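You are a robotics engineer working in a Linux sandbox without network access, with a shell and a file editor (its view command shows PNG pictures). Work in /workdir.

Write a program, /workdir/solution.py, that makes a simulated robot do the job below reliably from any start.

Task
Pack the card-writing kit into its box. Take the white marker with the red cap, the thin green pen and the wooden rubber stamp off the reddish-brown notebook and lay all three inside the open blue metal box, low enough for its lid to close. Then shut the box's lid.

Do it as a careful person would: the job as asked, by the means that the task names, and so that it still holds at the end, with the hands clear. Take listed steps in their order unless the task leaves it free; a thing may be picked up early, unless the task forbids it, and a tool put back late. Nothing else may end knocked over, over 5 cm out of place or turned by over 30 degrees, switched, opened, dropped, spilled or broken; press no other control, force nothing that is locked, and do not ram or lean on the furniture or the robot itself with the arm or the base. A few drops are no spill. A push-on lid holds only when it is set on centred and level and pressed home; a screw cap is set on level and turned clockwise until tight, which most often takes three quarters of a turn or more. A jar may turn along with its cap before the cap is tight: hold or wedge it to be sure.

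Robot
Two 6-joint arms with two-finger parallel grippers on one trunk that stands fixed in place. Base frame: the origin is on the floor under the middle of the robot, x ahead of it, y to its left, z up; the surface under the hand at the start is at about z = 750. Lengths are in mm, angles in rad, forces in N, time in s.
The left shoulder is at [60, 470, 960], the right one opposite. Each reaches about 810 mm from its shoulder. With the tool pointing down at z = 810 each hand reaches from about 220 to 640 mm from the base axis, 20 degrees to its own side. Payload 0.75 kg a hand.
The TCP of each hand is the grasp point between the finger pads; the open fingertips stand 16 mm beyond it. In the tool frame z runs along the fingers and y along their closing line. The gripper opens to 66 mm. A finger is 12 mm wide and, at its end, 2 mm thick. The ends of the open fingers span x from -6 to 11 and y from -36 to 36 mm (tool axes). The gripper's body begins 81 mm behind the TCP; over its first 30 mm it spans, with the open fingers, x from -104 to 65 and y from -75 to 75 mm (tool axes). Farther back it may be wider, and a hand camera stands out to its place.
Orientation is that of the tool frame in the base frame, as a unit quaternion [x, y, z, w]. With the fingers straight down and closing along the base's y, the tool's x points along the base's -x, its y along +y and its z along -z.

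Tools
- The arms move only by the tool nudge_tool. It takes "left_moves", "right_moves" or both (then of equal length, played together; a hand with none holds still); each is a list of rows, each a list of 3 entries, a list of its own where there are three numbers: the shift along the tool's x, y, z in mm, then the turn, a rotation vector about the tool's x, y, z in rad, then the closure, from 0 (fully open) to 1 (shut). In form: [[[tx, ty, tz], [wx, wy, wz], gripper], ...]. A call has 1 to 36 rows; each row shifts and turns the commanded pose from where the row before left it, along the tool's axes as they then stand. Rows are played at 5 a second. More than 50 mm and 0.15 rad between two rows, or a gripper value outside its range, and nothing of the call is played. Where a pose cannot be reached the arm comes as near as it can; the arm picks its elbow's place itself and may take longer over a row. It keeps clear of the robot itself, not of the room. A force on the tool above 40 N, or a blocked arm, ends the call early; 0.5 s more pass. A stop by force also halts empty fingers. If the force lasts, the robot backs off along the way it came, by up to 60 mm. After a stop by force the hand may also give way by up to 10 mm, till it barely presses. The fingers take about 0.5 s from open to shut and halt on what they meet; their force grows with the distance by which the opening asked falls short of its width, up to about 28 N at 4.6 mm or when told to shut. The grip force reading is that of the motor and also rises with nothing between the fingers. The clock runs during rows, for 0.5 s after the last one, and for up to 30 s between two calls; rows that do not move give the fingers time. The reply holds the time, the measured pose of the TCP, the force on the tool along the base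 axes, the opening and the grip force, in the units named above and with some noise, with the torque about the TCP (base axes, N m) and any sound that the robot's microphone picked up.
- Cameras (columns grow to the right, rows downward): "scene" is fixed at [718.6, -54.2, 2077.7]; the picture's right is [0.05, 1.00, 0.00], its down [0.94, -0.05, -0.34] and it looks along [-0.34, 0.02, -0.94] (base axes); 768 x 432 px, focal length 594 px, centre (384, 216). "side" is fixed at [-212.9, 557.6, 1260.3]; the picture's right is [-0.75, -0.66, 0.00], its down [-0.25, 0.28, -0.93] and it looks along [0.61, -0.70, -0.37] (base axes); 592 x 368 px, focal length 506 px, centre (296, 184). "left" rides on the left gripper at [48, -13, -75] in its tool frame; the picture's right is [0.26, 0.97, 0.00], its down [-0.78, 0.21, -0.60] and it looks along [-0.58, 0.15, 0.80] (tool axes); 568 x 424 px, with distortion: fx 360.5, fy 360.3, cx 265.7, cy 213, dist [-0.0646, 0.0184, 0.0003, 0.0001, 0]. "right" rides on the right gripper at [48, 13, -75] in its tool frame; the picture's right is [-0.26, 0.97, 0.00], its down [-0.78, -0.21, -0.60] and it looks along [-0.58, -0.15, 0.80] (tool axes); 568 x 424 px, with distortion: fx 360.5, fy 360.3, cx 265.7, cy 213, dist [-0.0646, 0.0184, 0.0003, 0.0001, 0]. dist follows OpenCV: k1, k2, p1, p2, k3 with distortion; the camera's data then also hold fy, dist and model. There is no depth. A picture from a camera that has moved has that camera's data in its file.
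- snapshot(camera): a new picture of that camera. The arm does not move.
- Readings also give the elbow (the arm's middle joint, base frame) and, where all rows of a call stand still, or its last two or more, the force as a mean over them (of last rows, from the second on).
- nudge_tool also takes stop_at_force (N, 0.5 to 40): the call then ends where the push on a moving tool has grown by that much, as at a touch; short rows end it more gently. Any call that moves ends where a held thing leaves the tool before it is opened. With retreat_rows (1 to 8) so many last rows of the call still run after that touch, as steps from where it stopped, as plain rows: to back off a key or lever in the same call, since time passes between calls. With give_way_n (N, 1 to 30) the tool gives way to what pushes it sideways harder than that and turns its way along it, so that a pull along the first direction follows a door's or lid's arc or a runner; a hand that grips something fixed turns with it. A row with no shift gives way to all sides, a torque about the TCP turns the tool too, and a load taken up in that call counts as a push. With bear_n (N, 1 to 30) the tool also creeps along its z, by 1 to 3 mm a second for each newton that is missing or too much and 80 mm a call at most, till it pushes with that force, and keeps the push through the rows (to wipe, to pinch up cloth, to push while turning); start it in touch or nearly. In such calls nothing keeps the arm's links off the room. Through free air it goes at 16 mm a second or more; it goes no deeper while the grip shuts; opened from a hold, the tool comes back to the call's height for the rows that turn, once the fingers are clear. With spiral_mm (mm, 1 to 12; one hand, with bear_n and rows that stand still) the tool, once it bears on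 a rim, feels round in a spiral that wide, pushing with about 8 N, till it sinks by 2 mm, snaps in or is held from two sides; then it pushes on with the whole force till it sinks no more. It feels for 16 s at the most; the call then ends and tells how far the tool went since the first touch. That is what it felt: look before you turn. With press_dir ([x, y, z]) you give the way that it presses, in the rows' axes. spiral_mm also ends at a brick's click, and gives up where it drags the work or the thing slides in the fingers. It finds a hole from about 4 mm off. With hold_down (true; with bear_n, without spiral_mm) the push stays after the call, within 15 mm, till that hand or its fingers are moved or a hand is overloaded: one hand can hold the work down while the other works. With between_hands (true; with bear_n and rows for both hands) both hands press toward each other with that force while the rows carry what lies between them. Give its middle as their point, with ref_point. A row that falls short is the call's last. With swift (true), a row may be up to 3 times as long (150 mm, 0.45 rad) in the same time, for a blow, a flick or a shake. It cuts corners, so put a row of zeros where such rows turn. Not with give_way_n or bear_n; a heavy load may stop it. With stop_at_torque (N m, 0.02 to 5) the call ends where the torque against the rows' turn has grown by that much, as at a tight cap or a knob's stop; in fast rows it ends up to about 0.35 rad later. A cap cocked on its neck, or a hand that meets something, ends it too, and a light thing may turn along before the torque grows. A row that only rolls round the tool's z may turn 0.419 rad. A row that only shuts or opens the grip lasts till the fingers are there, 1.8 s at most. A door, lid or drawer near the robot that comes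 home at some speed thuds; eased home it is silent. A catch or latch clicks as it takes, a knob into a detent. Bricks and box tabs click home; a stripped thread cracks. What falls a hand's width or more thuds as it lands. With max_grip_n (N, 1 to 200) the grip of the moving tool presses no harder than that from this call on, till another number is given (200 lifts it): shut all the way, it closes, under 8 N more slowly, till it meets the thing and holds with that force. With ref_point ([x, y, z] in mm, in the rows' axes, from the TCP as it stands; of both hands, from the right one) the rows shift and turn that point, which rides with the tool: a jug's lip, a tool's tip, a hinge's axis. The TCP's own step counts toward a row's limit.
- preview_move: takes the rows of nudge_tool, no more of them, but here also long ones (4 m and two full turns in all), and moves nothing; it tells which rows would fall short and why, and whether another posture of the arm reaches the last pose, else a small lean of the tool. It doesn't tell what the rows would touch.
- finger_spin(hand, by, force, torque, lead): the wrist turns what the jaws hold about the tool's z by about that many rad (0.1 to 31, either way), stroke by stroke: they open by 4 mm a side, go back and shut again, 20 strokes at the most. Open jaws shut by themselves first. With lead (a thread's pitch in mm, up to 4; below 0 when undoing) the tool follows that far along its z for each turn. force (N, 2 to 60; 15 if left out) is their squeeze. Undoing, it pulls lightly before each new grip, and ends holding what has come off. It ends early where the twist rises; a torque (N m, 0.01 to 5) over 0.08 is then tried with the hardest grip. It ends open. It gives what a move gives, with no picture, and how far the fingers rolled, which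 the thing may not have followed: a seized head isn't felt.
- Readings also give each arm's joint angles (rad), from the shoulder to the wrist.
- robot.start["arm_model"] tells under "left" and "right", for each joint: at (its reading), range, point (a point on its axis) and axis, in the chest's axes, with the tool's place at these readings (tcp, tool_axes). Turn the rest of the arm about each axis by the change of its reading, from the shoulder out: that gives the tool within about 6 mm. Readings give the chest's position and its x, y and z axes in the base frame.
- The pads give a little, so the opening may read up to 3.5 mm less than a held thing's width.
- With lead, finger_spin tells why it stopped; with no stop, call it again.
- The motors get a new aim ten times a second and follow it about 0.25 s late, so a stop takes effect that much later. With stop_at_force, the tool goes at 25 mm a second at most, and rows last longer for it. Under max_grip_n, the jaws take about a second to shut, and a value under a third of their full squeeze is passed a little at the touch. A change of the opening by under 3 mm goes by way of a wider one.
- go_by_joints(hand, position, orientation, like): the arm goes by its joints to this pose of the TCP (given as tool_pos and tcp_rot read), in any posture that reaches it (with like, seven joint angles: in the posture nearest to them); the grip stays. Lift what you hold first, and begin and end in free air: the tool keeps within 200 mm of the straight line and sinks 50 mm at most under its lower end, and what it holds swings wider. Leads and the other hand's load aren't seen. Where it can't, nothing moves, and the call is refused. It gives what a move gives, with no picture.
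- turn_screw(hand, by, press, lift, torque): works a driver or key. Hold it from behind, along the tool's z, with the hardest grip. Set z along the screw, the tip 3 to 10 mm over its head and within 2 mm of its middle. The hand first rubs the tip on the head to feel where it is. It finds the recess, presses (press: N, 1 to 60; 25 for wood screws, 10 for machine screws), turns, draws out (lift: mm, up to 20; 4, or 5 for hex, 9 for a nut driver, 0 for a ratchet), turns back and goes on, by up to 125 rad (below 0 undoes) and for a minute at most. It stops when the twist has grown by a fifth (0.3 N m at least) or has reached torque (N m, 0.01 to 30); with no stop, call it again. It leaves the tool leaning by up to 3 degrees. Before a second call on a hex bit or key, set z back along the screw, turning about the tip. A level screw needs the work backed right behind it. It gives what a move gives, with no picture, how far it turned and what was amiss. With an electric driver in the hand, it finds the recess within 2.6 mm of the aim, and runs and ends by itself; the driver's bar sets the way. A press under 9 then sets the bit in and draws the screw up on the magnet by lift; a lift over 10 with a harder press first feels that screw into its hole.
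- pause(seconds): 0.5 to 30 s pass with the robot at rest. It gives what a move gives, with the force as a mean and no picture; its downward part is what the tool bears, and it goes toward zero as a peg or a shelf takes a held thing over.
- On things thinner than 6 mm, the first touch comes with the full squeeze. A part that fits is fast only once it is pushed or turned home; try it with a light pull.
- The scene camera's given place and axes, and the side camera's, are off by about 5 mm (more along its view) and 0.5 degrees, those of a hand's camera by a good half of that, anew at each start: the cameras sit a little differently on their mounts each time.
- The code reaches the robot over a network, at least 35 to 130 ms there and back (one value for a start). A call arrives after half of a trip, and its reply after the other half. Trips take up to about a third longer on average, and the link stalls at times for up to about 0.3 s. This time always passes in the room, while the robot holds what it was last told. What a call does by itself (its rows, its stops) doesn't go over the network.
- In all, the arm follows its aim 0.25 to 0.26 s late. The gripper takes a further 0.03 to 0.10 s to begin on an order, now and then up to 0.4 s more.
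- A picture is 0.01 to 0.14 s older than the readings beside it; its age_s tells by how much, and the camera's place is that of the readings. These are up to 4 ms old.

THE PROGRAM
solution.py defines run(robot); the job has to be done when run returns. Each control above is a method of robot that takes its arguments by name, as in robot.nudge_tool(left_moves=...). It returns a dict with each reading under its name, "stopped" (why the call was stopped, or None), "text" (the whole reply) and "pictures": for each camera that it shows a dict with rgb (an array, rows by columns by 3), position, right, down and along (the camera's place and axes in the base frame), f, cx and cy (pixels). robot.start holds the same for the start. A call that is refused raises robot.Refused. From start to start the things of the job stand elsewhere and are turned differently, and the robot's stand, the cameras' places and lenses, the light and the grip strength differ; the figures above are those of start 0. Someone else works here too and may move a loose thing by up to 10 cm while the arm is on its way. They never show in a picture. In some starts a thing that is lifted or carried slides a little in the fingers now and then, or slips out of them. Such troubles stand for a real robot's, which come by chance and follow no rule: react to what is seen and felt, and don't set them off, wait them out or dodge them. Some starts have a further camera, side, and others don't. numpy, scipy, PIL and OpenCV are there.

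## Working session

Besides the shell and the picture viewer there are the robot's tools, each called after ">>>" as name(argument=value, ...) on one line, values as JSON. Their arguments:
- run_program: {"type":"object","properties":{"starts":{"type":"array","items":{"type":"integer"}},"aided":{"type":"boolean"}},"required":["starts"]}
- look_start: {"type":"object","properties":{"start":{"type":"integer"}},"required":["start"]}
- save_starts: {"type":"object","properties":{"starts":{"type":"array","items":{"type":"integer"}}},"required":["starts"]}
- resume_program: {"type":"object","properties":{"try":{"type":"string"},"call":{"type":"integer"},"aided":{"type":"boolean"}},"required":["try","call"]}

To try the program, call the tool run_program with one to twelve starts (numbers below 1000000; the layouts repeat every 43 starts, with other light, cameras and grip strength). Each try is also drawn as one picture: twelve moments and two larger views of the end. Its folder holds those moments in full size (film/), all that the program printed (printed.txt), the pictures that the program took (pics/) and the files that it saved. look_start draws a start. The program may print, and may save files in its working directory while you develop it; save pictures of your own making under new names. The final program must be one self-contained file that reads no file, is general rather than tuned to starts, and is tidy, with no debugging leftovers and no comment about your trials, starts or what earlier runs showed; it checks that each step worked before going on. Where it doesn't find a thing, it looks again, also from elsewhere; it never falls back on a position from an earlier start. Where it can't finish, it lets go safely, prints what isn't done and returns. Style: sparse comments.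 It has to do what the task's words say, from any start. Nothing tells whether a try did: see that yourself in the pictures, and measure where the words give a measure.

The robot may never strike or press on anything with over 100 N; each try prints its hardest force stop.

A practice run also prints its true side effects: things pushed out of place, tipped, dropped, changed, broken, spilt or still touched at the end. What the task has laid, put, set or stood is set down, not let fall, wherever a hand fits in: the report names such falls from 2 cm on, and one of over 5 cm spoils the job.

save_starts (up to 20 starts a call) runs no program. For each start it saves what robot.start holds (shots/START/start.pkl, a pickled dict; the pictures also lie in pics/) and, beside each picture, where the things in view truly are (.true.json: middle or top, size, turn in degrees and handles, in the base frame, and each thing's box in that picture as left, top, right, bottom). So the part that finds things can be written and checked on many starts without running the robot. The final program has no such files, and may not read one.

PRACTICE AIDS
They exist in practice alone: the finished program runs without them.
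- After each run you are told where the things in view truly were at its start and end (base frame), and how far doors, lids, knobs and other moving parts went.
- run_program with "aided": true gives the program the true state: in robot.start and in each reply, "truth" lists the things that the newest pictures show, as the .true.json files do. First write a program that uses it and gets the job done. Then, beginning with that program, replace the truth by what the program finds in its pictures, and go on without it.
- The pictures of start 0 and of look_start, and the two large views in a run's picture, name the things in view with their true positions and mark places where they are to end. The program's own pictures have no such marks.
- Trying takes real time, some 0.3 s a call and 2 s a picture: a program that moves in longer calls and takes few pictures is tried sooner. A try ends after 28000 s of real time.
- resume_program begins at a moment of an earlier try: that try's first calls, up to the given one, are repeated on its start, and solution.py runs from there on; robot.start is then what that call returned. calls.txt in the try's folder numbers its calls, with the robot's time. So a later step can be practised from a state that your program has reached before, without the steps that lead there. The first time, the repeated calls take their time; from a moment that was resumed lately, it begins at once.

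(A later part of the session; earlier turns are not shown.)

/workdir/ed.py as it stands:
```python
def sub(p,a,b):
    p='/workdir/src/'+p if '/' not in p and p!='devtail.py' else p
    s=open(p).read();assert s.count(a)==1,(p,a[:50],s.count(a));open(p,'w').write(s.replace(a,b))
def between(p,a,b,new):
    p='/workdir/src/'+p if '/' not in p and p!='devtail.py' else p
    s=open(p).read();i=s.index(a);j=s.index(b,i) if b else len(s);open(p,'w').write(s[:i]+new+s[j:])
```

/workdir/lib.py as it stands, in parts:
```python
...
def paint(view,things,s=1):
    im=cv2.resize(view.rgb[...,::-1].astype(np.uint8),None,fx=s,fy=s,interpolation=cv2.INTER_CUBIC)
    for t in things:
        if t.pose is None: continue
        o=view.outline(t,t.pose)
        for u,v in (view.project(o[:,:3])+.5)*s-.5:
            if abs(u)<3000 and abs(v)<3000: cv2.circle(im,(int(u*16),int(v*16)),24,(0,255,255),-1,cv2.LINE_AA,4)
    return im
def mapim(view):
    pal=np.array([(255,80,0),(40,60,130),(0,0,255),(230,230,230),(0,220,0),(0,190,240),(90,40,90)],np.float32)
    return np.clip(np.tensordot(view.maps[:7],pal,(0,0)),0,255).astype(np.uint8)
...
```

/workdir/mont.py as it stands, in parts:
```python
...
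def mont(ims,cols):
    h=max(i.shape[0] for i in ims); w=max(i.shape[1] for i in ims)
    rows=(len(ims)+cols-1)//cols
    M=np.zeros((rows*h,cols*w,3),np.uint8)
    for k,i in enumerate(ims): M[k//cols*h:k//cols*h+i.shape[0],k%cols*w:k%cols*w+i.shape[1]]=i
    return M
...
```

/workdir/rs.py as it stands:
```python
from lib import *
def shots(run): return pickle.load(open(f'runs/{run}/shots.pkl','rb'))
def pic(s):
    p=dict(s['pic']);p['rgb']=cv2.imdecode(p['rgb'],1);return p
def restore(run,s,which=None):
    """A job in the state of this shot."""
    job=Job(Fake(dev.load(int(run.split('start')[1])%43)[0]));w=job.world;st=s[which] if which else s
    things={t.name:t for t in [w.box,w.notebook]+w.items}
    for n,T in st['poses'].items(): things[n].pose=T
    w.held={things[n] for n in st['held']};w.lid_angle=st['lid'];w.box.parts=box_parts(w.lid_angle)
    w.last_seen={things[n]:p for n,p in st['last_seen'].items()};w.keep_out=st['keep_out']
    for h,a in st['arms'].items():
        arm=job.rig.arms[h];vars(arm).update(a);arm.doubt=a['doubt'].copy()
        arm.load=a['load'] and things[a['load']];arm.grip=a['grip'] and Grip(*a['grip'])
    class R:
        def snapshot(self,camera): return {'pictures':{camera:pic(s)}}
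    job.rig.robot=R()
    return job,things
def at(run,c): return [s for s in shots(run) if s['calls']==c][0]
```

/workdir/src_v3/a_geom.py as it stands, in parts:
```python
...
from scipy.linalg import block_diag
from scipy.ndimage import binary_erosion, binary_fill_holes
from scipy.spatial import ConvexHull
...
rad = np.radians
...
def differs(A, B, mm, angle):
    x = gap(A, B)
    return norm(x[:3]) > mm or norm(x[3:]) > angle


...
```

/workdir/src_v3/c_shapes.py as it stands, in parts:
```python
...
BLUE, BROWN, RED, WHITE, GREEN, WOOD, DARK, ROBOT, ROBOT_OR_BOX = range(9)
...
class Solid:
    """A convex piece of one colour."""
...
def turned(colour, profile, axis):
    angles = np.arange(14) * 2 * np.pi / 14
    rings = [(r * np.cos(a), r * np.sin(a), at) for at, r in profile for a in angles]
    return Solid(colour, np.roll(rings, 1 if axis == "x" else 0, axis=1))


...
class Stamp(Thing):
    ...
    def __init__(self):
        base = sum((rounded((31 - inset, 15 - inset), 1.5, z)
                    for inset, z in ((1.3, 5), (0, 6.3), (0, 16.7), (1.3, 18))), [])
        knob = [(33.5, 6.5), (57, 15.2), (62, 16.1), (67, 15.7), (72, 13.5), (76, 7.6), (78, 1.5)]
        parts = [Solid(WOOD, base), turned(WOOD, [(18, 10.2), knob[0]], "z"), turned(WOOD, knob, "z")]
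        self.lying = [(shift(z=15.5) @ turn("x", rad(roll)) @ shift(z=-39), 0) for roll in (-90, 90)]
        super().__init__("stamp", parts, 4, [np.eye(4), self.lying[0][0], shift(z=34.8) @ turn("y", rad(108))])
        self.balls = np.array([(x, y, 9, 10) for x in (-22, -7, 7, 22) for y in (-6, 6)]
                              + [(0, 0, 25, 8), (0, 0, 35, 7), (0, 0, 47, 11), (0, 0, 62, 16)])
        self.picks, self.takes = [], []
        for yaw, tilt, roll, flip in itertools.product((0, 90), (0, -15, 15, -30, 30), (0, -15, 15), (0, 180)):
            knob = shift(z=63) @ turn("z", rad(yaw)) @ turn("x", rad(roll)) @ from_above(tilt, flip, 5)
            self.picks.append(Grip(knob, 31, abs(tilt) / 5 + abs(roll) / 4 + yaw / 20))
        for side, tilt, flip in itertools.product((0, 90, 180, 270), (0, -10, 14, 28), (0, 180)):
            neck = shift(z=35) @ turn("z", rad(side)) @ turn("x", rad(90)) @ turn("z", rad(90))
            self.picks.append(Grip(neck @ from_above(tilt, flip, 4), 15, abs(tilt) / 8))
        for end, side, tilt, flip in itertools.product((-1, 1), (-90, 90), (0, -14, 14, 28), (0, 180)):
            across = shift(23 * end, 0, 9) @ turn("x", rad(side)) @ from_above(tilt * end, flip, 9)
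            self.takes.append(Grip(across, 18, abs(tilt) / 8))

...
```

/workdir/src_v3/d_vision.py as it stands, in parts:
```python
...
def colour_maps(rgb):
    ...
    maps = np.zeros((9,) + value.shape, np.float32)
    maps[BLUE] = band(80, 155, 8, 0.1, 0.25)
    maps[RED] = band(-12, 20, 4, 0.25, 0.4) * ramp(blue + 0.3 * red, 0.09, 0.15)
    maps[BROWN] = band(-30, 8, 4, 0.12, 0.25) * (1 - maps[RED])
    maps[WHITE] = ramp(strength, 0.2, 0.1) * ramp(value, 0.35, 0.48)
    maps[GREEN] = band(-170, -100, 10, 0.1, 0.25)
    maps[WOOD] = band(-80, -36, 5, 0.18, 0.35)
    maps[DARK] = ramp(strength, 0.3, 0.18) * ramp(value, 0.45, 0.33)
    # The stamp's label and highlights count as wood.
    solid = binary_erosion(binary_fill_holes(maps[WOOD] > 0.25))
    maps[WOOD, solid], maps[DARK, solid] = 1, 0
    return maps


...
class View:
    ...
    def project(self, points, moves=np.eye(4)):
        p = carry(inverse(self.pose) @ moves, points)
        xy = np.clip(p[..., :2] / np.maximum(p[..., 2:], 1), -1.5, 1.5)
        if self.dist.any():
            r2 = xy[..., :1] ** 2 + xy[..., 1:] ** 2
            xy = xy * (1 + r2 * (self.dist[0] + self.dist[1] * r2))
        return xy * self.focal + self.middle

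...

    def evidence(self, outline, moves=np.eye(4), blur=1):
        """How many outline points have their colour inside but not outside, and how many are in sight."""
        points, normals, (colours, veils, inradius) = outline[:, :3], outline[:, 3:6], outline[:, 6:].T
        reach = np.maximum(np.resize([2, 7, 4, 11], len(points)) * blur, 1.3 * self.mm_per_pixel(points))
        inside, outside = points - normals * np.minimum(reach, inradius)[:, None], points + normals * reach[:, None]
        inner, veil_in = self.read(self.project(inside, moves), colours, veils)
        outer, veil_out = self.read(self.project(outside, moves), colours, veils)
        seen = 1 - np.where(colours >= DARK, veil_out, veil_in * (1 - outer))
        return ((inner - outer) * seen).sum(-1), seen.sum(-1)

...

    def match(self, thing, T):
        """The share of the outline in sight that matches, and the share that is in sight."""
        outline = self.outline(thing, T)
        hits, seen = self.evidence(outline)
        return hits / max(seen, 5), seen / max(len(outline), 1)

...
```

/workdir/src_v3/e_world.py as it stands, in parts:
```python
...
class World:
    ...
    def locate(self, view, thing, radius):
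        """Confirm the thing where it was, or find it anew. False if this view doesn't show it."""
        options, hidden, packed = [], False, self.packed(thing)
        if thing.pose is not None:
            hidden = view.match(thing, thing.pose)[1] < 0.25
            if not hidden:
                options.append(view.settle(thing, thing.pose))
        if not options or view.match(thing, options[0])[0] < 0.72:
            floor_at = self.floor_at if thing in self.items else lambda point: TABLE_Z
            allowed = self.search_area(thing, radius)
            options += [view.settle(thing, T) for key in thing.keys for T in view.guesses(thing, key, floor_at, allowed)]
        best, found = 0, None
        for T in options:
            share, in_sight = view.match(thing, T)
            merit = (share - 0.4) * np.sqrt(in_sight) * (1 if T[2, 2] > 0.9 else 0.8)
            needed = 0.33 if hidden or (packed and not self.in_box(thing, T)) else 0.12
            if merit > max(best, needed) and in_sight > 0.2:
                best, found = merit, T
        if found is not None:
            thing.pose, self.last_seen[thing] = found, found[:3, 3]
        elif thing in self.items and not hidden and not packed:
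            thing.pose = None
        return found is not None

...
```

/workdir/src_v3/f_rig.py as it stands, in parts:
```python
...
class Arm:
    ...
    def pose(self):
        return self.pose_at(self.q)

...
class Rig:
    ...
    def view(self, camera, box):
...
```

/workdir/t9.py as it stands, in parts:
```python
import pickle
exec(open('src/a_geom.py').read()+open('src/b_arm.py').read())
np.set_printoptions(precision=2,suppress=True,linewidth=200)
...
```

```bash
cd /workdir && for s in 3 9 21 22 12 25; do echo == $s; awk '/LET GO.*tilt8[89]/{f=1} f' runs/013_start$s/log.txt | grep -E "survey|look|stamp" | sed 's/  */ /g; s/innov.*\] b/ b/' | cut -c1-260 | head -4; done
cat > sc1.py <<'E'
from rs import *
import sys
ims=[]
for a in sys.argv[1:]:
    run,c=a.split(':');s=at(run,int(c));job,th=restore(run,s,'post');v=job.rig.view(s['camera'],job.world.box)
    if s['camera']=='scene':
        t=th['stamp'].pose if th['stamp'].pose is not None else th['box'].pose
        u,w=v.project(t[None,:3,3])[0].astype(int);k=4;r=53
        im=paint(v,job.world.items,k)[max(0,(w-40)*k):(w+40)*k,max(0,(u-r)*k):(u+r)*k];mp=cv2.resize(mapim(v),None,fx=k,fy=k,interpolation=0)[max(0,(w-40)*k):(w+40)*k,max(0,(u-r)*k):(u+r)*k]
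    else: im=paint(v,job.world.items);mp=mapim(v)
    ims+=[cv2.resize(im,(424,320)),cv2.resize(mp,(424,320))]
cv2.imwrite('v/a.png',mont(ims,4))
E
```

```text
== 3
299.2 c167 look right True (459 -73 918) tilt0 yaw147  b 0.91/0.34 n 0.81/0.44 m 0.90/1.00 p 0.87/0.97 s 0.81/0.36
299.2 c167 stamp (441 -111 768) tilt90 yaw48
305.3 c169 survey lid 105 b (444 -42 750) tilt0 yaw88 0.92/1.00 | n (399 191 750) tilt0 yaw179 0.74/1.00 | m (414 -9 761) tilt0 yaw89 0.93/1.00 | p (431 -76 757) tilt0 yaw71 0.84/0.99 | s (441 -110 768) tilt90 yaw48 0.17/0.96
316.1 c171 survey lid 105 b (444 -42 750) tilt0 yaw88 0.92/1.00 | n (399 190 750) tilt0 yaw179 0.80/1.00 | m (414 -8 761) tilt0 yaw89 0.93/1.00 | p (432 -75 757) tilt0 yaw71 0.84/0.99 | s (441 -110 768) tilt90 yaw48 0.18/0.96
== 9
305.4 c169 look right True (512 -148 920) tilt0 yaw129  b 0.93/0.29 n 0.87/0.94 m 0.90/1.00 p 0.83/0.95 s 0.62/0.42
305.4 c169 stamp (529 -164 768) tilt90 yaw-52
309.9 c171 survey lid 105 b (456 -162 750) tilt0 yaw8 0.95/1.00 | n (366 93 750) tilt0 yaw-0 0.90/1.00 | m (486 -126 761) tilt0 yaw-170 0.97/1.00 | p (412 -160 757) tilt0 yaw171 0.92/1.00 | s (529 -167 768) tilt90 yaw-54 0.56/1.00
319.6 c173 survey lid 105 b (456 -162 750) tilt0 yaw8 0.94/1.00 | n (366 93 750) tilt0 yaw-0 0.90/1.00 | m (486 -126 761) tilt0 yaw-170 0.97/1.00 | p (413 -161 757) tilt0 yaw170 0.93/1.00 | s (529 -167 768) tilt90 yaw-54 0.56/1.00
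== 21
251.2 c138 look right True (505 -53 914) tilt14 yaw-165  b 0.93/0.25 n 0.75/0.22 m 0.94/0.99 p 0.94/0.97 s 0.95/0.99
251.2 c138 stamp (528 -44 767) tilt90 yaw14
260.7 c140 survey lid 105 b (485 -41 750) tilt0 yaw-15 0.99/1.00 | n (394 193 750) tilt0 yaw-0 1.00/1.00 | m (456 -14 761) tilt0 yaw166 0.96/1.00 | p (442 -63 757) tilt0 yaw-34 0.90/1.00 | s (526 -43 767) tilt90 yaw17 0.89/0.99
266.4 c142 survey lid 105 b (485 -41 750) tilt0 yaw-15 0.99/1.00 | n (394 193 750) tilt0 yaw-0 1.00/1.00 | m (456 -13 761) tilt0 yaw165 0.96/1.00 | p (442 -63 757) tilt0 yaw-34 0.91/1.00 | s (526 -43 767) tilt90 yaw17 0.89/0.99
== 22
320.7 c164 look right True (376 -219 916) tilt14 yaw-12  b 0.99/0.28 n 0.00/0.00 m 0.80/0.77 p 0.93/0.92 s 0.99/0.99
320.7 c164 stamp (385 -239 767) tilt90 yaw167
327.7 c166 survey lid 105 b (394 -149 750) tilt0 yaw-72 0.88/1.00 | n (403 88 750) tilt0 yaw0 1.00/1.00 | m (434 -177 761) tilt0 yaw106 0.97/1.00 | p (381 -119 757) tilt0 yaw84 0.91/1.00 | s (384 -239 767) tilt90 yaw167 0.90/1.00
335.8 c168 survey lid 105 b (394 -149 750) tilt0 yaw-72 0.88/1.00 | n (403 88 750) tilt0 yaw0 1.00/1.00 | m (434 -177 761) tilt0 yaw106 0.96/1.00 | p (381 -119 757) tilt0 yaw84 0.90/1.00 | s (384 -239 767) tilt90 yaw167 0.87/1.00
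== 12
412.0 c216 look right True (375 -160 918) tilt14 yaw-7  b 1.00/0.28 n 0.00/0.00 m 0.00/0.00 p 0.00/0.00 s 0.99/0.53
412.0 c216 stamp (390 -176 768) tilt90 yaw173
416.1 c218 survey lid 105 b (349 -106 750) tilt0 yaw114 0.96/0.99 | n (357 127 750) tilt0 yaw-180 0.94/0.72 | m (319 -123 761) tilt0 yaw114 0.94/1.00 | p (347 -59 757) tilt0 yaw-68 0.84/1.00 | s (392 -171 768) tilt90 yaw173 0.64/0.99
426.8 c220 survey lid 105 b (350 -105 750) tilt0 yaw113 0.97/0.97 | n (358 127 750) tilt0 yaw-180 0.94/0.72 | m (319 -123 761) tilt0 yaw114 0.95/1.00 | p (346 -58 757) tilt0 yaw-67 0.83/1.00 | s (392 -172 768) tilt90 yaw173 0.65/0.98
== 25
277.9 c158 look right True (450 -56 919) tilt1 yaw177  b 0.93/0.34 n 0.20/0.03 m 0.89/1.00 p 0.89/1.00 s 0.80/0.24
277.9 c158 stamp (458 -99 768) tilt90 yaw80
285.3 c160 survey lid 105 b (422 -39 750) tilt0 yaw117 0.99/0.99 | n (417 197 750) tilt0 yaw1 0.97/0.86 | m (383 -15 761) tilt0 yaw-80 0.93/1.00 | p (430 -77 757) tilt0 yaw-81 0.93/1.00 | s (459 -98 767) tilt90 yaw80 0.32/1.00
295.6 c162 survey lid 105 b (422 -39 750) tilt0 yaw117 0.99/0.99 | n (417 197 750) tilt0 yaw1 0.97/0.86 | m (382 -15 761) tilt0 yaw-80 0.93/1.00 | p (430 -77 757) tilt0 yaw-81 0.92/1.00 | s (459 -98 767) tilt90 yaw80 0.32/1.00
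```

```bash
cd /workdir && python3 sc1.py 013_start3:167 013_start3:169 013_start9:169 013_start9:171 013_start25:158 013_start25:160 013_start12:216 013_start12:218
```

```text
(no output)
```

View /workdir/v/a.png

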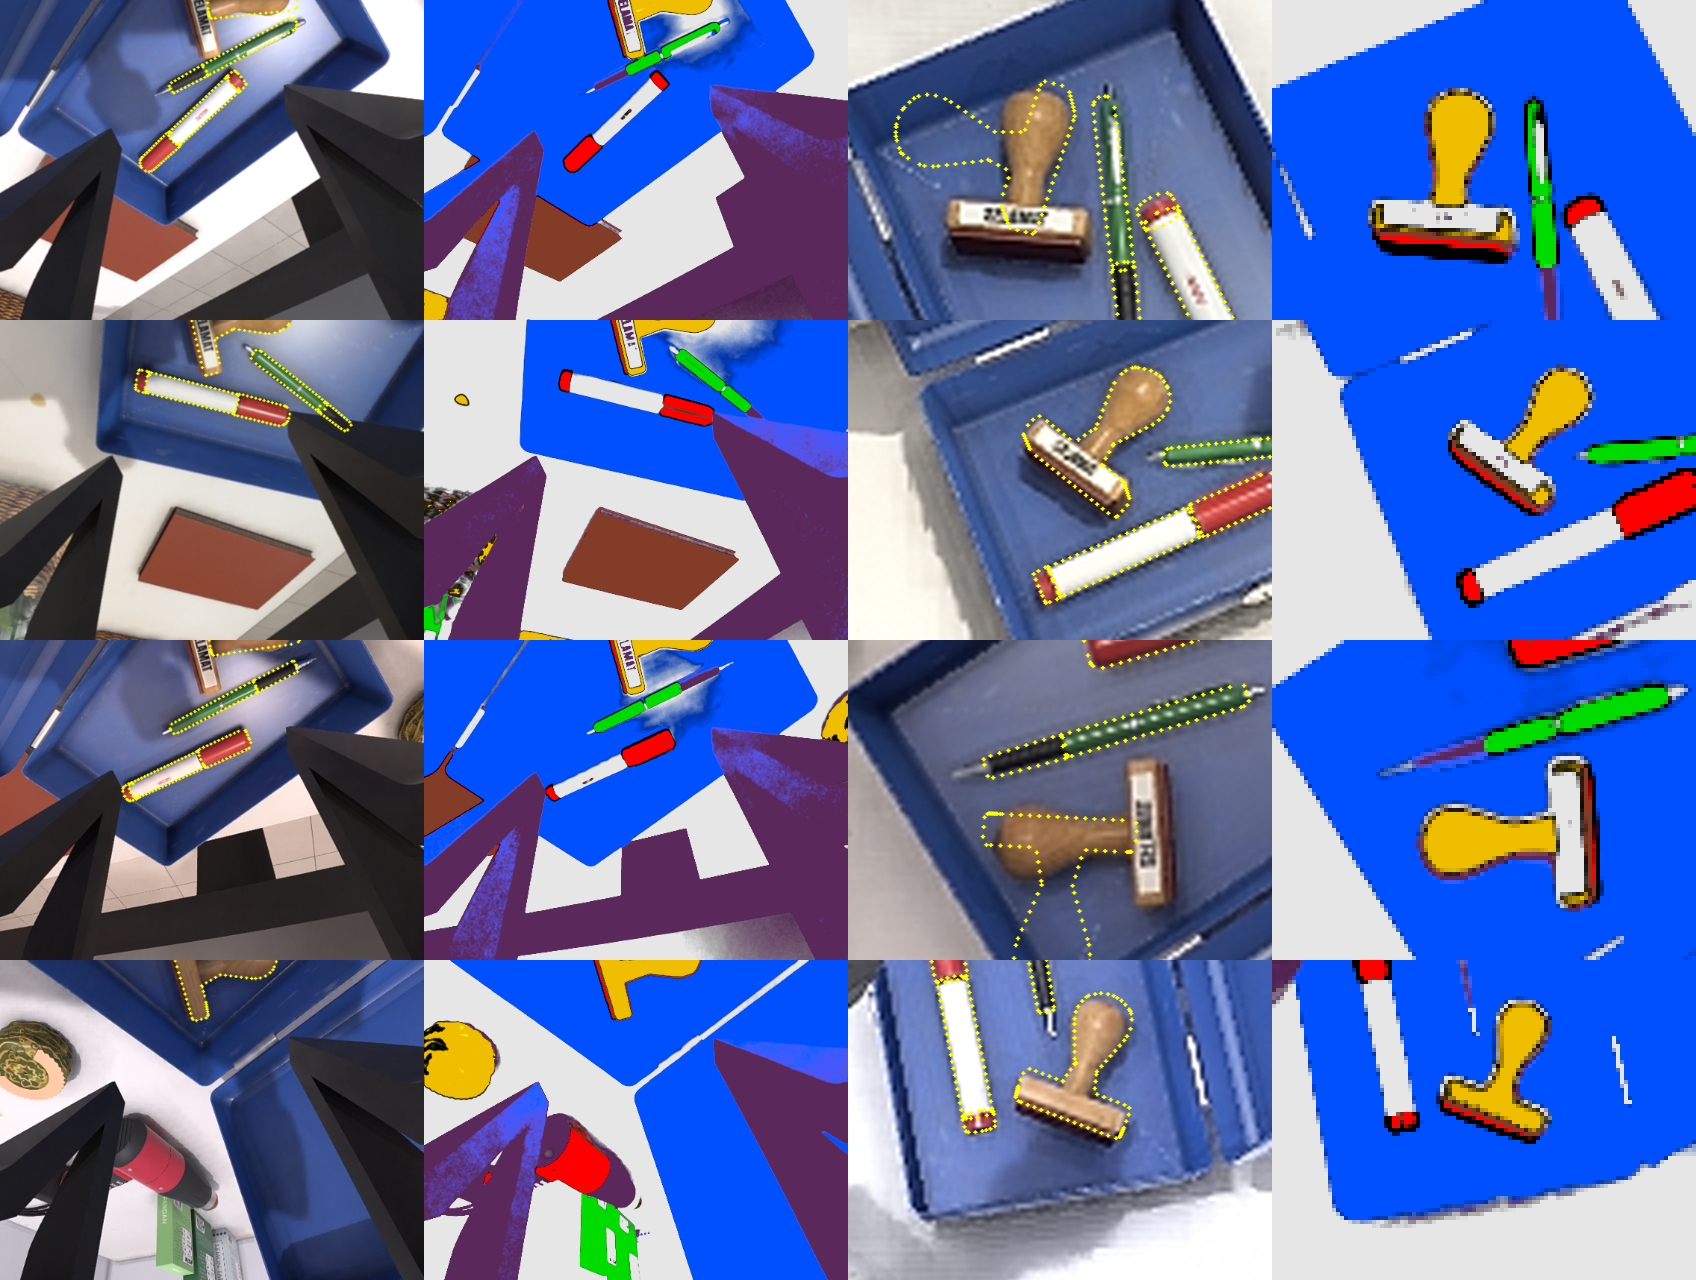

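```bash
cd /workdir && cat > e1.py <<'E'
from ed import *
sub('d_vision.py','''    # The stamp's label and highlights count as wood.
    solid = binary_erosion(binary_fill_holes(maps[WOOD] > 0.25))
    maps[WOOD, solid], maps[DARK, solid] = 1, 0
    return maps
''','''    label = framed_by_wood(maps)
    maps[WOOD, label], maps[DARK, label] = 1, 0
    return maps


def framed_by_wood(maps):
    """The colourless patches with much wood around them: the stamp's label and its highlights."""
    square = np.ones((3, 3), np.uint8)
    plain = (maps[[BLUE, BROWN, RED, GREEN, WOOD]].max(0) < 0.3).astype(np.uint8)
    count, patches = cv2.connectedComponents(cv2.morphologyEx(plain, cv2.MORPH_OPEN, square))
    rims = cv2.dilate(patches.astype(np.float32), square, iterations=2).astype(int) * (patches == 0)
    wood = np.bincount(rims.ravel(), maps[WOOD].ravel(), count) / (np.bincount(rims.ravel(), None, count) + 1)
    label = ((wood > 0.2)[patches] & (patches > 0)) | (maps[WOOD] > 0.3)
    return cv2.morphologyEx(label.astype(np.uint8), cv2.MORPH_CLOSE, square).astype(bool) & (maps[WOOD] < 0.9)
''')
sub('c_shapes.py','''parts = [Solid(WOOD, base), turned(WOOD, [(18, 10.2), knob[0]], "z"), turned(WOOD, knob, "z")]''','''parts = [turned(WOOD, knob, "z"), turned(WOOD, [(18, 10.2), knob[0]], "z"), Solid(WOOD, base)]''')
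E
python3 e1.py; python3 sc1.py 013_start3:167 013_start3:169 013_start9:169 013_start9:171 013_start25:158 013_start25:160 013_start3:134 011_start3:168 011_start3:171 011_start9:170
```

```text
(no output)
```

View /workdir/v/a.png

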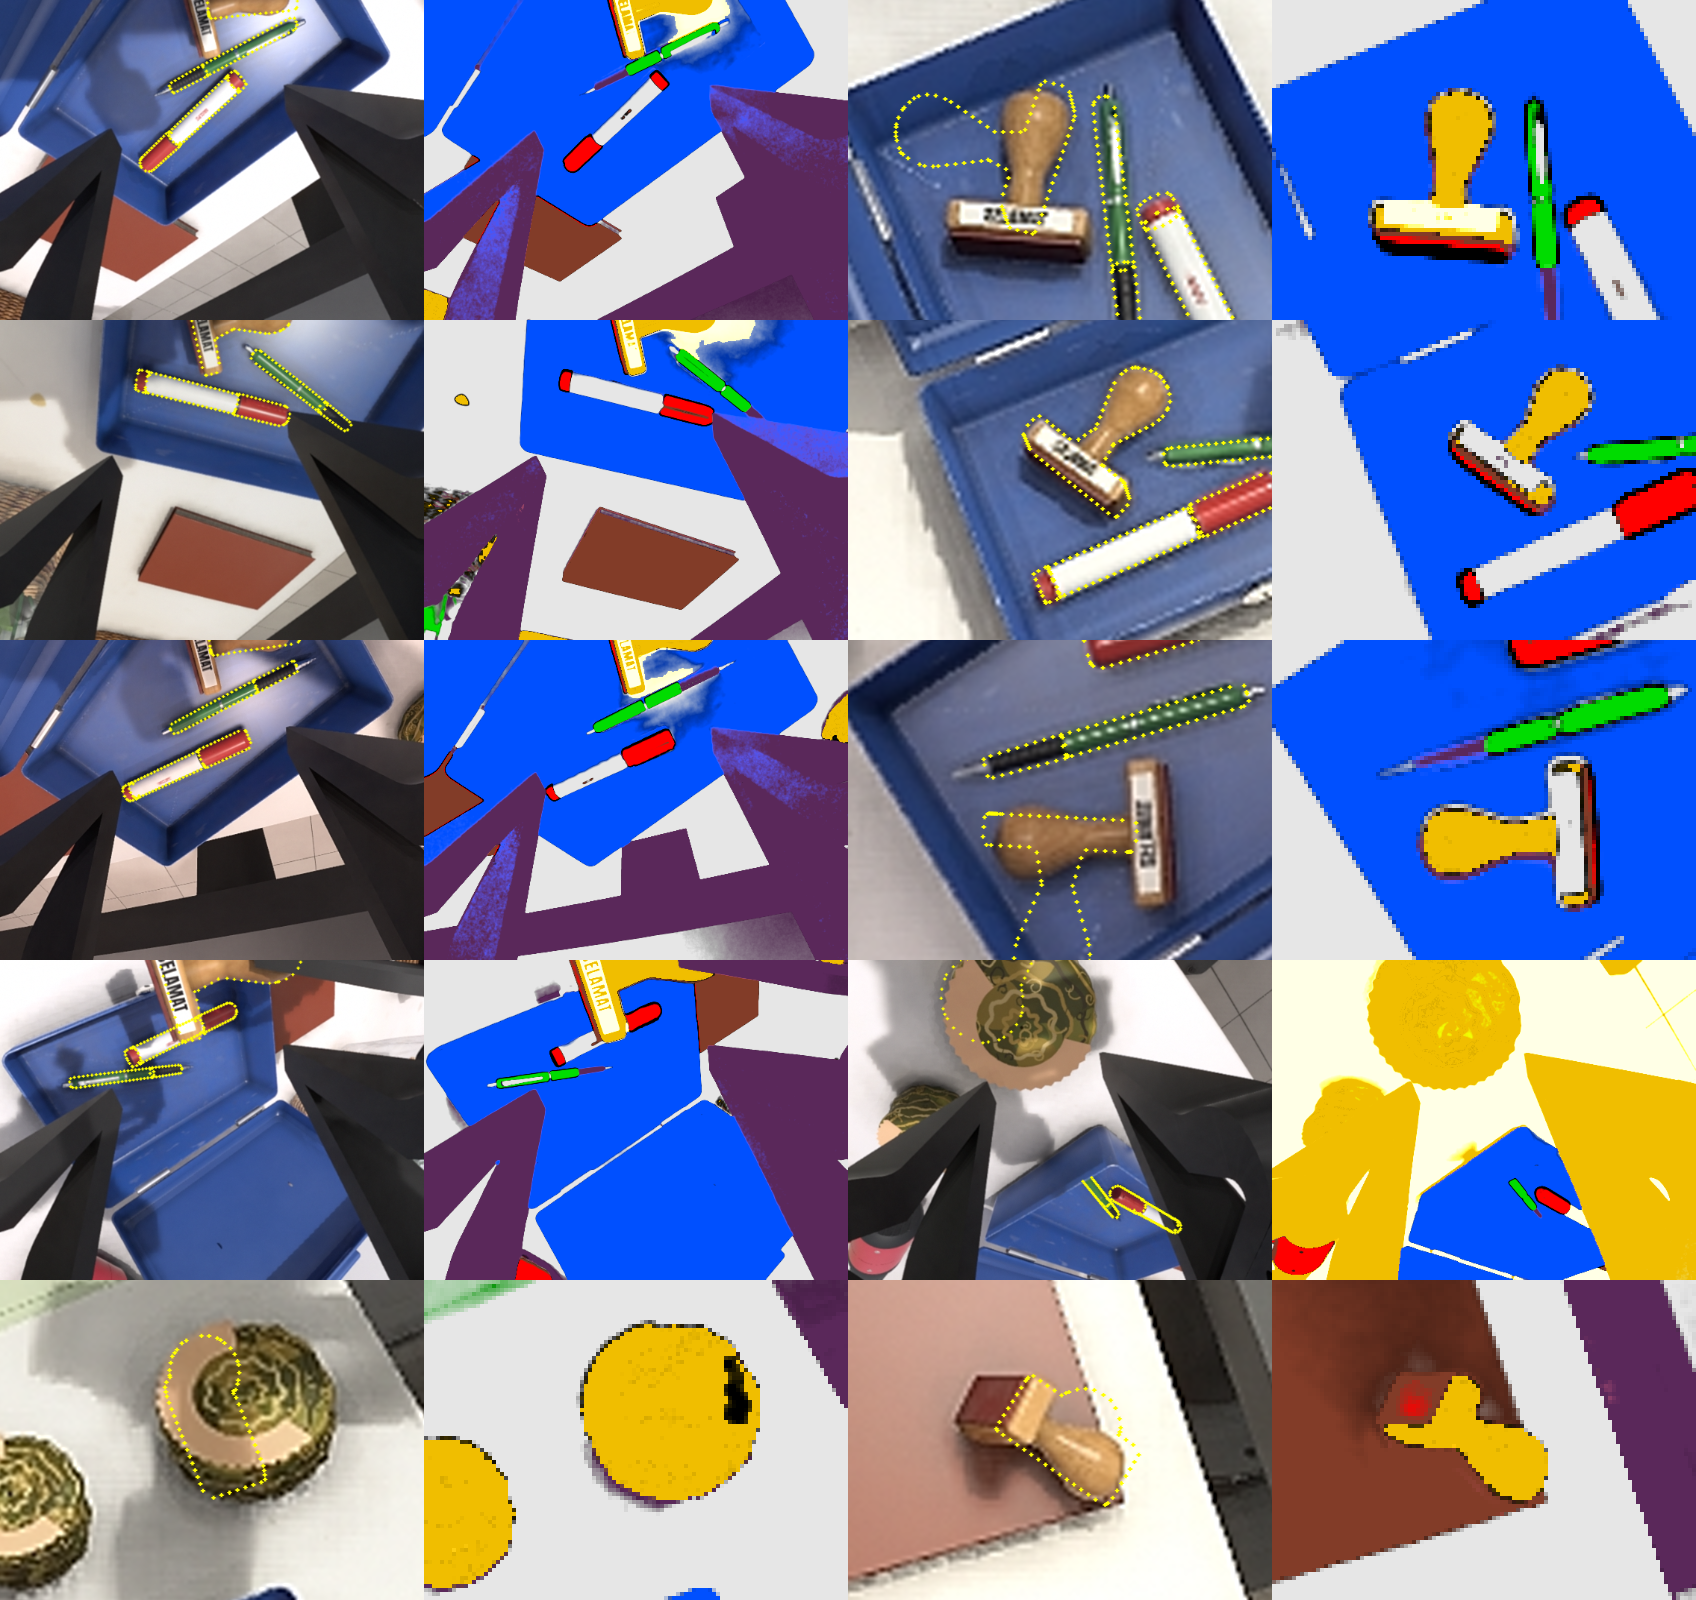

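```bash
cd /workdir && cp src_v3/d_vision.py src/d_vision.py && cat > e1.py <<'E'
from ed import *
sub('d_vision.py','''    def evidence(self, outline, moves=np.eye(4), blur=1):
        """How many outline points have their colour inside but not outside, and how many are in sight."""''','''    def evidence(self, outline, moves=np.eye(4), blur=1, strict=False):
        """How many outline points have their colour inside but not outside, and how many are in sight.
        If strict, being part of a larger patch counts against them."""''')
sub('d_vision.py','''        return ((inner - outer) * seen).sum(-1), seen.sum(-1)''','''        spill = strict * (colours != WHITE) * inner * outer
        return ((inner - outer - spill) * seen).sum(-1), seen.sum(-1)''')
sub('d_vision.py','''    def match(self, thing, T):''','''    def match(self, thing, T, strict=False):''')
sub('d_vision.py','''        hits, seen = self.evidence(outline)
        return hits / max''','''        hits, seen = self.evidence(outline, strict=strict)
        return hits / max''')
sub('e_world.py','''            share, in_sight = view.match(thing, T)
            merit = (share - 0.4) * np.sqrt(in_sight) * (1 if T[2, 2] > 0.9 else 0.8)
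''','''            share, in_sight = view.match(thing, T, strict=thing in self.items)
            stayed = thing.pose is not None and not differs(thing.pose, T, 12, rad(15))
            merit = (share - 0.4 + 0.1 * stayed) * np.sqrt(in_sight) * (1 if T[2, 2] > 0.9 else 0.9)
''')
E
python3 e1.py; cat > sc2.py <<'E'
# relocate an item from nothing in saved shots
from rs import *
import sys
name=sys.argv[1];ims=[]
for a in sys.argv[2:]:
    run,cs=a.split(':');S={s['calls']:s for s in shots(run)}
    for c in cs.split(','):
        s=S[int(c)];job,th=restore(run,s,'post');w=job.world;v=job.rig.view(s['camera'],w.box);t=th[name];w.held.discard(t);was=t.pose;t.pose=None
        t0=time.time();w.locate(v,t,450)
        print(run,c,s['camera'],'was',was is not None and was[:3,3],'now',t.pose is not None and (t.pose[:3,3],'tilt %.0f'%np.degrees(np.arccos(t.pose[2,2])),'%.2f/%.2f'%v.match(t,t.pose,True)),'%.1fs'%(time.time()-t0))
        im=paint(v,[t])
        if s['camera']=='scene':
            T=t.pose if t.pose is not None else was if was is not None else w.box.pose
            u,y=v.project(T[None,:3,3])[0].astype(int);k=4;im=paint(v,[t],k)[max(0,(y-40)*k):(y+40)*k,max(0,(u-53)*k):(u+53)*k]
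        ims.append(cv2.resize(im,(318,240)))
cv2.imwrite('v/a.png',mont(ims,5))
E
python3 sc2.py stamp 011_start3:147,148,149,152,155,158,161,164,168,171,172,173,176 011_start9:170,171,172,174,175,177 013_start3:167,169 013_start9:169,171 013_start25:158,160 013_start12:216,218 013_start21:138,140 013_start22:166
```

```text
011_start3 147 scene was False now False 1.2s
011_start3 148 left was False now (array([ 317. , -249.6,  765.5]), 'tilt 90', '0.75/0.60') 1.8s
011_start3 149 right was False now False 2.0s
011_start3 152 left was False now False 0.0s
011_start3 155 right was False now False 0.0s
011_start3 158 left was False now False 1.3s
011_start3 161 right was False now False 0.0s
011_start3 164 left was [ 335.5 -243.7  785.8] now False 1.9s
011_start3 168 right was [ 315.5 -296.4  750. ] now False 2.0s
011_start3 171 scene was [ 343.3 -273.1  750. ] now False 1.6s
011_start3 172 left was [ 343.3 -273.1  750. ] now (array([ 329.4, -228.8,  784.8]), 'tilt 108', '0.81/0.95') 1.4s
011_start3 173 right was [ 343.3 -273.1  750. ] now False 2.1s
011_start3 176 right was False now False 1.5s
011_start9 170 scene was [280.  133.5 764. ] now (array([316. , 108.3, 798.8]), 'tilt 108', '0.75/1.00') 0.7s
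011_start9 171 left was [280.  133.5 764. ] now (array([317.7, 106.9, 798.8]), 'tilt 108', '0.96/1.00') 1.9s
011_start9 172 right was [280.  133.5 764. ] now False 1.3s
011_start9 174 scene was [280.  133.5 764. ] now False 0.8s
011_start9 175 left was [316.4 111.  799.8] now (array([318.7, 106.7, 798.8]), 'tilt 108', '1.00/1.00') 1.0s
011_start9 177 scene was [282.  131.9 764. ] now (array([315.9, 108.2, 798.8]), 'tilt 108', '0.77/1.00') 0.8s
013_start3 167 right was [ 441.3 -110.6  767.5] now (array([ 458. , -124.7,  752. ]), 'tilt 0', '0.83/0.33') 0.9s
013_start3 169 scene was [ 441.  -110.   767.5] now (array([ 408. , -168. ,  767.5]), 'tilt 90', '0.73/0.39') 2.5s
013_start9 169 right was [ 529.2 -164.2  767.5] now (array([ 493.6, -198.3,  752. ]), 'tilt 0', '0.86/0.36') 1.0s
013_start9 171 scene was [ 529.5 -166.7  767.5] now (array([ 528.6, -164.4,  767.5]), 'tilt 90', '0.58/0.98') 1.9s
013_start25 158 right was [457.8 -99.2 767.5] now (array([ 339.8, -286.9,  784.8]), 'tilt 108', '1.00/0.23') 1.5s
013_start25 160 scene was [458.7 -98.3 767.5] now False 1.8s
013_start12 216 right was [ 390.  -176.   767.5] now (array([ 389. , -175.7,  767.5]), 'tilt 90', '0.93/0.52') 1.4s
013_start12 218 scene was [ 391.9 -171.5  767.5] now (array([ 393. , -171.2,  767.5]), 'tilt 90', '0.63/1.00') 2.2s
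013_start21 138 right was [528.4 -44.1 767.5] now (array([528.7, -44. , 767.5]), 'tilt 90', '0.98/1.00') 0.9s
013_start21 140 scene was [525.8 -43.4 767.5] now (array([526.5, -43.6, 767.5]), 'tilt 90', '0.88/0.99') 1.6s
013_start22 166 scene was [ 383.8 -239.3  767.5] now (array([ 383.4, -239.8,  767.5]), 'tilt 90', '0.88/1.00') 2.0s
```

View /workdir/v/a.png

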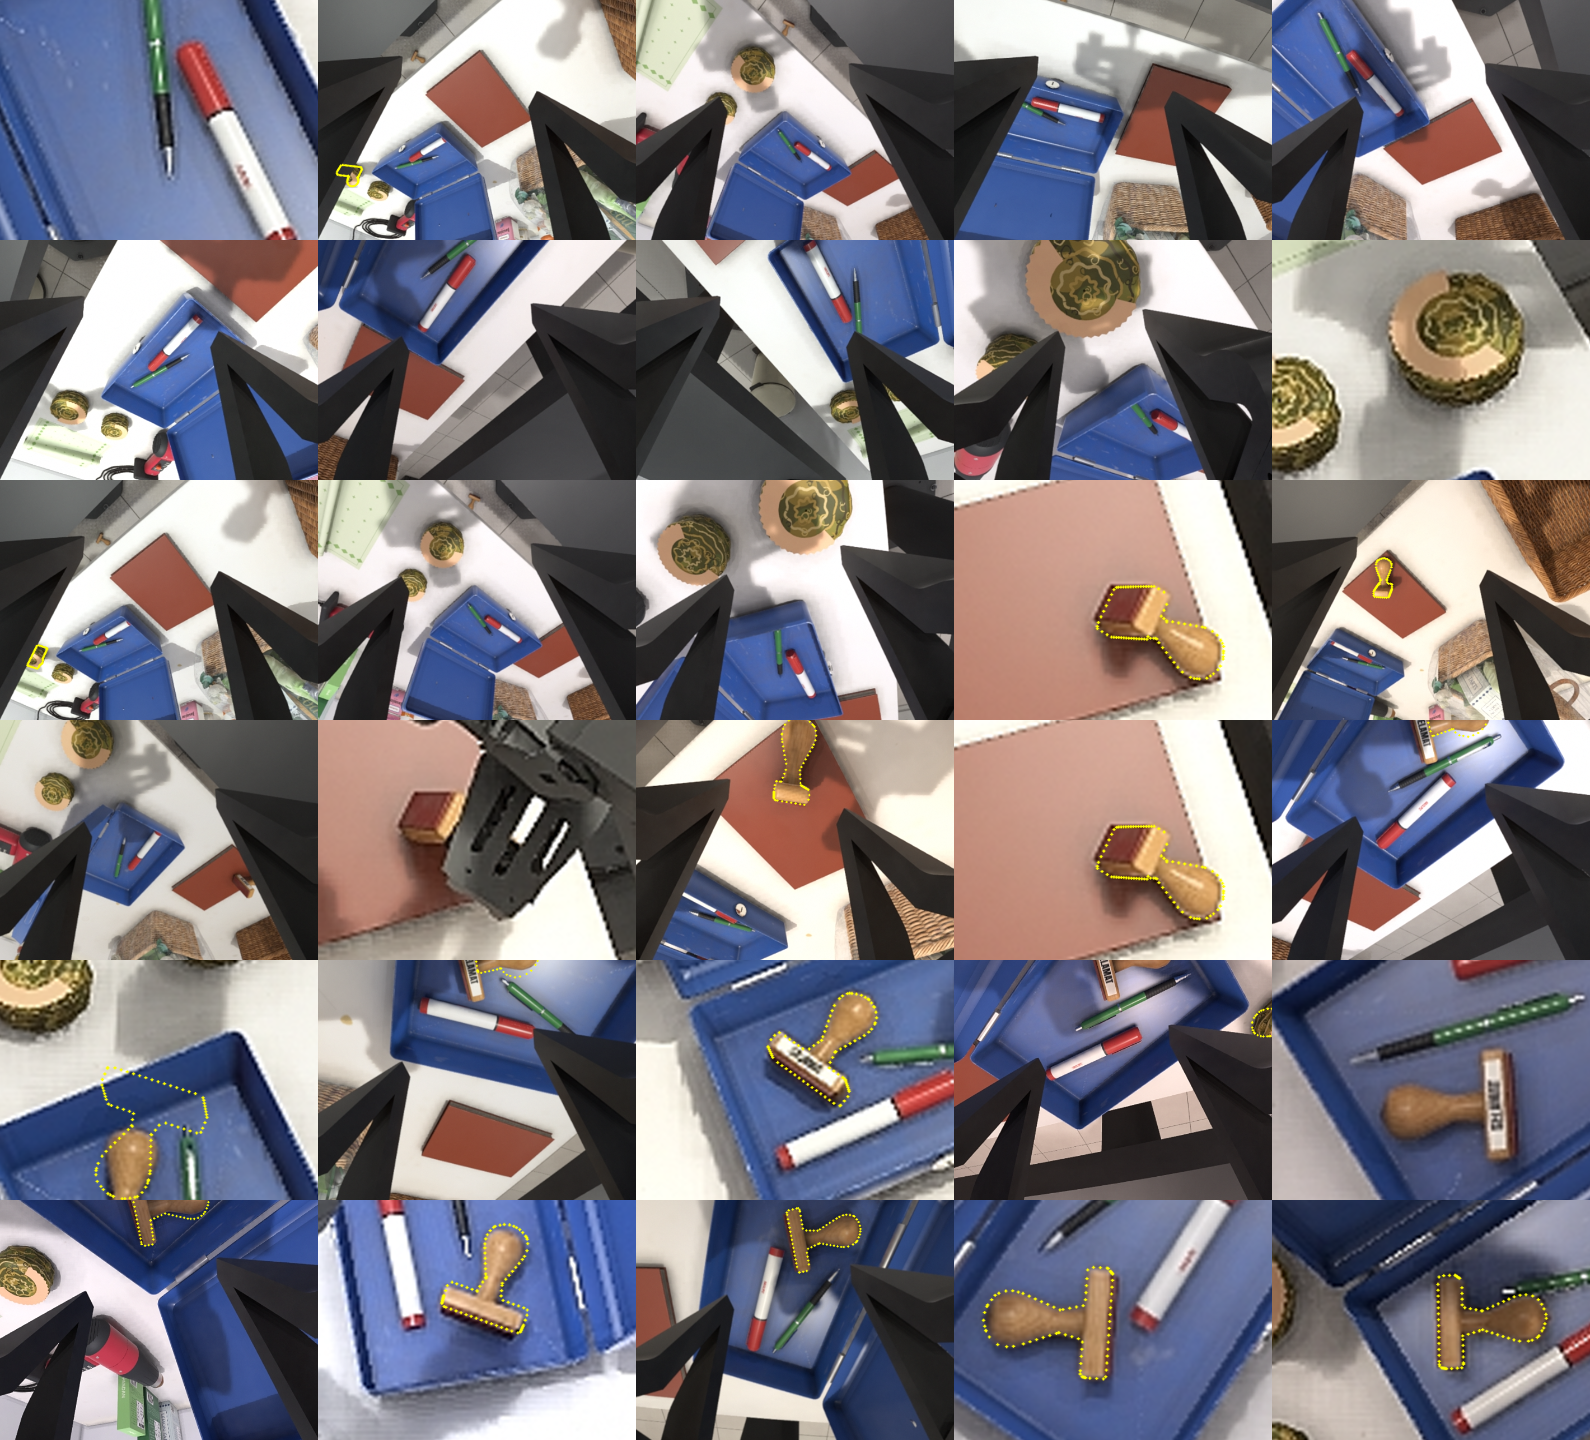

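```bash
cd /workdir && cat > e1.py <<'E'
from ed import *
sub('d_vision.py','''    # The stamp's label and highlights count as wood.
    solid = binary_erosion(binary_fill_holes(maps[WOOD] > 0.25))
''','''    # The stamp's label and highlights count as wood: narrow colourless strips beside it, and holes in it.
    wood, plain = maps[WOOD] > 0.25, maps[WHITE] + maps[DARK] > 0.3
    strips = binary_opening(plain & ~binary_opening(plain, np.ones((7, 7))), np.ones((3, 3)))
    solid = binary_erosion(binary_fill_holes(wood | strips & binary_dilation(wood, iterations=6)))
''')
sub('a_geom.py','import binary_erosion, binary_fill_holes','import binary_dilation, binary_erosion, binary_fill_holes, binary_opening')
sub('e_world.py','''            if merit > max(best, needed) and in_sight > 0.2:''','''            if merit > max(best, needed) and in_sight > (0.2 if stayed else 0.45):''')
E
python3 e1.py; python3 sc2.py stamp 011_start3:147,171 011_start9:170,177 013_start3:167,169,171,119 013_start9:169,171 013_start25:158,160 013_start12:216,218 013_start21:138,140 013_start22:166;  python3 sc1.py 013_start3:167 013_start3:169 013_start9:169 013_start9:171 013_start25:158 013_start25:160 013_start3:134 011_start3:168 011_start3:171 011_start9:170
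```

```text
011_start3 147 scene was False now False 1.2s
011_start3 171 scene was [ 343.3 -273.1  750. ] now False 1.6s
011_start9 170 scene was [280.  133.5 764. ] now (array([314.9, 107.8, 798.8]), 'tilt 108', '0.76/1.00') 0.8s
011_start9 177 scene was [282.  131.9 764. ] now (array([316. , 108.2, 798.8]), 'tilt 108', '0.76/1.00') 0.7s
013_start3 167 right was [ 441.3 -110.6  767.5] now (array([475.1, -76.6, 767.5]), 'tilt 90', '0.61/0.55') 0.9s
013_start3 169 scene was [ 441.  -110.   767.5] now (array([477.2, -79.5, 767.5]), 'tilt 90', '0.70/0.96') 2.2s
013_start3 171 scene was [ 441.  -110.1  767.5] now (array([ 449.9, -110.3,  752. ]), 'tilt 0', '0.69/0.96') 1.8sTraceback (most recent call last):
  File "/workdir/sc2.py", line 8, in <module>
    s=S[int(c)];job,th=restore(run,s,'post');w=job.world;v=job.rig.view(s['camera'],w.box);t=th[name];w.held.discard(t);was=t.pose;t.pose=None
      ~^^^^^^^^
KeyError: 119
```

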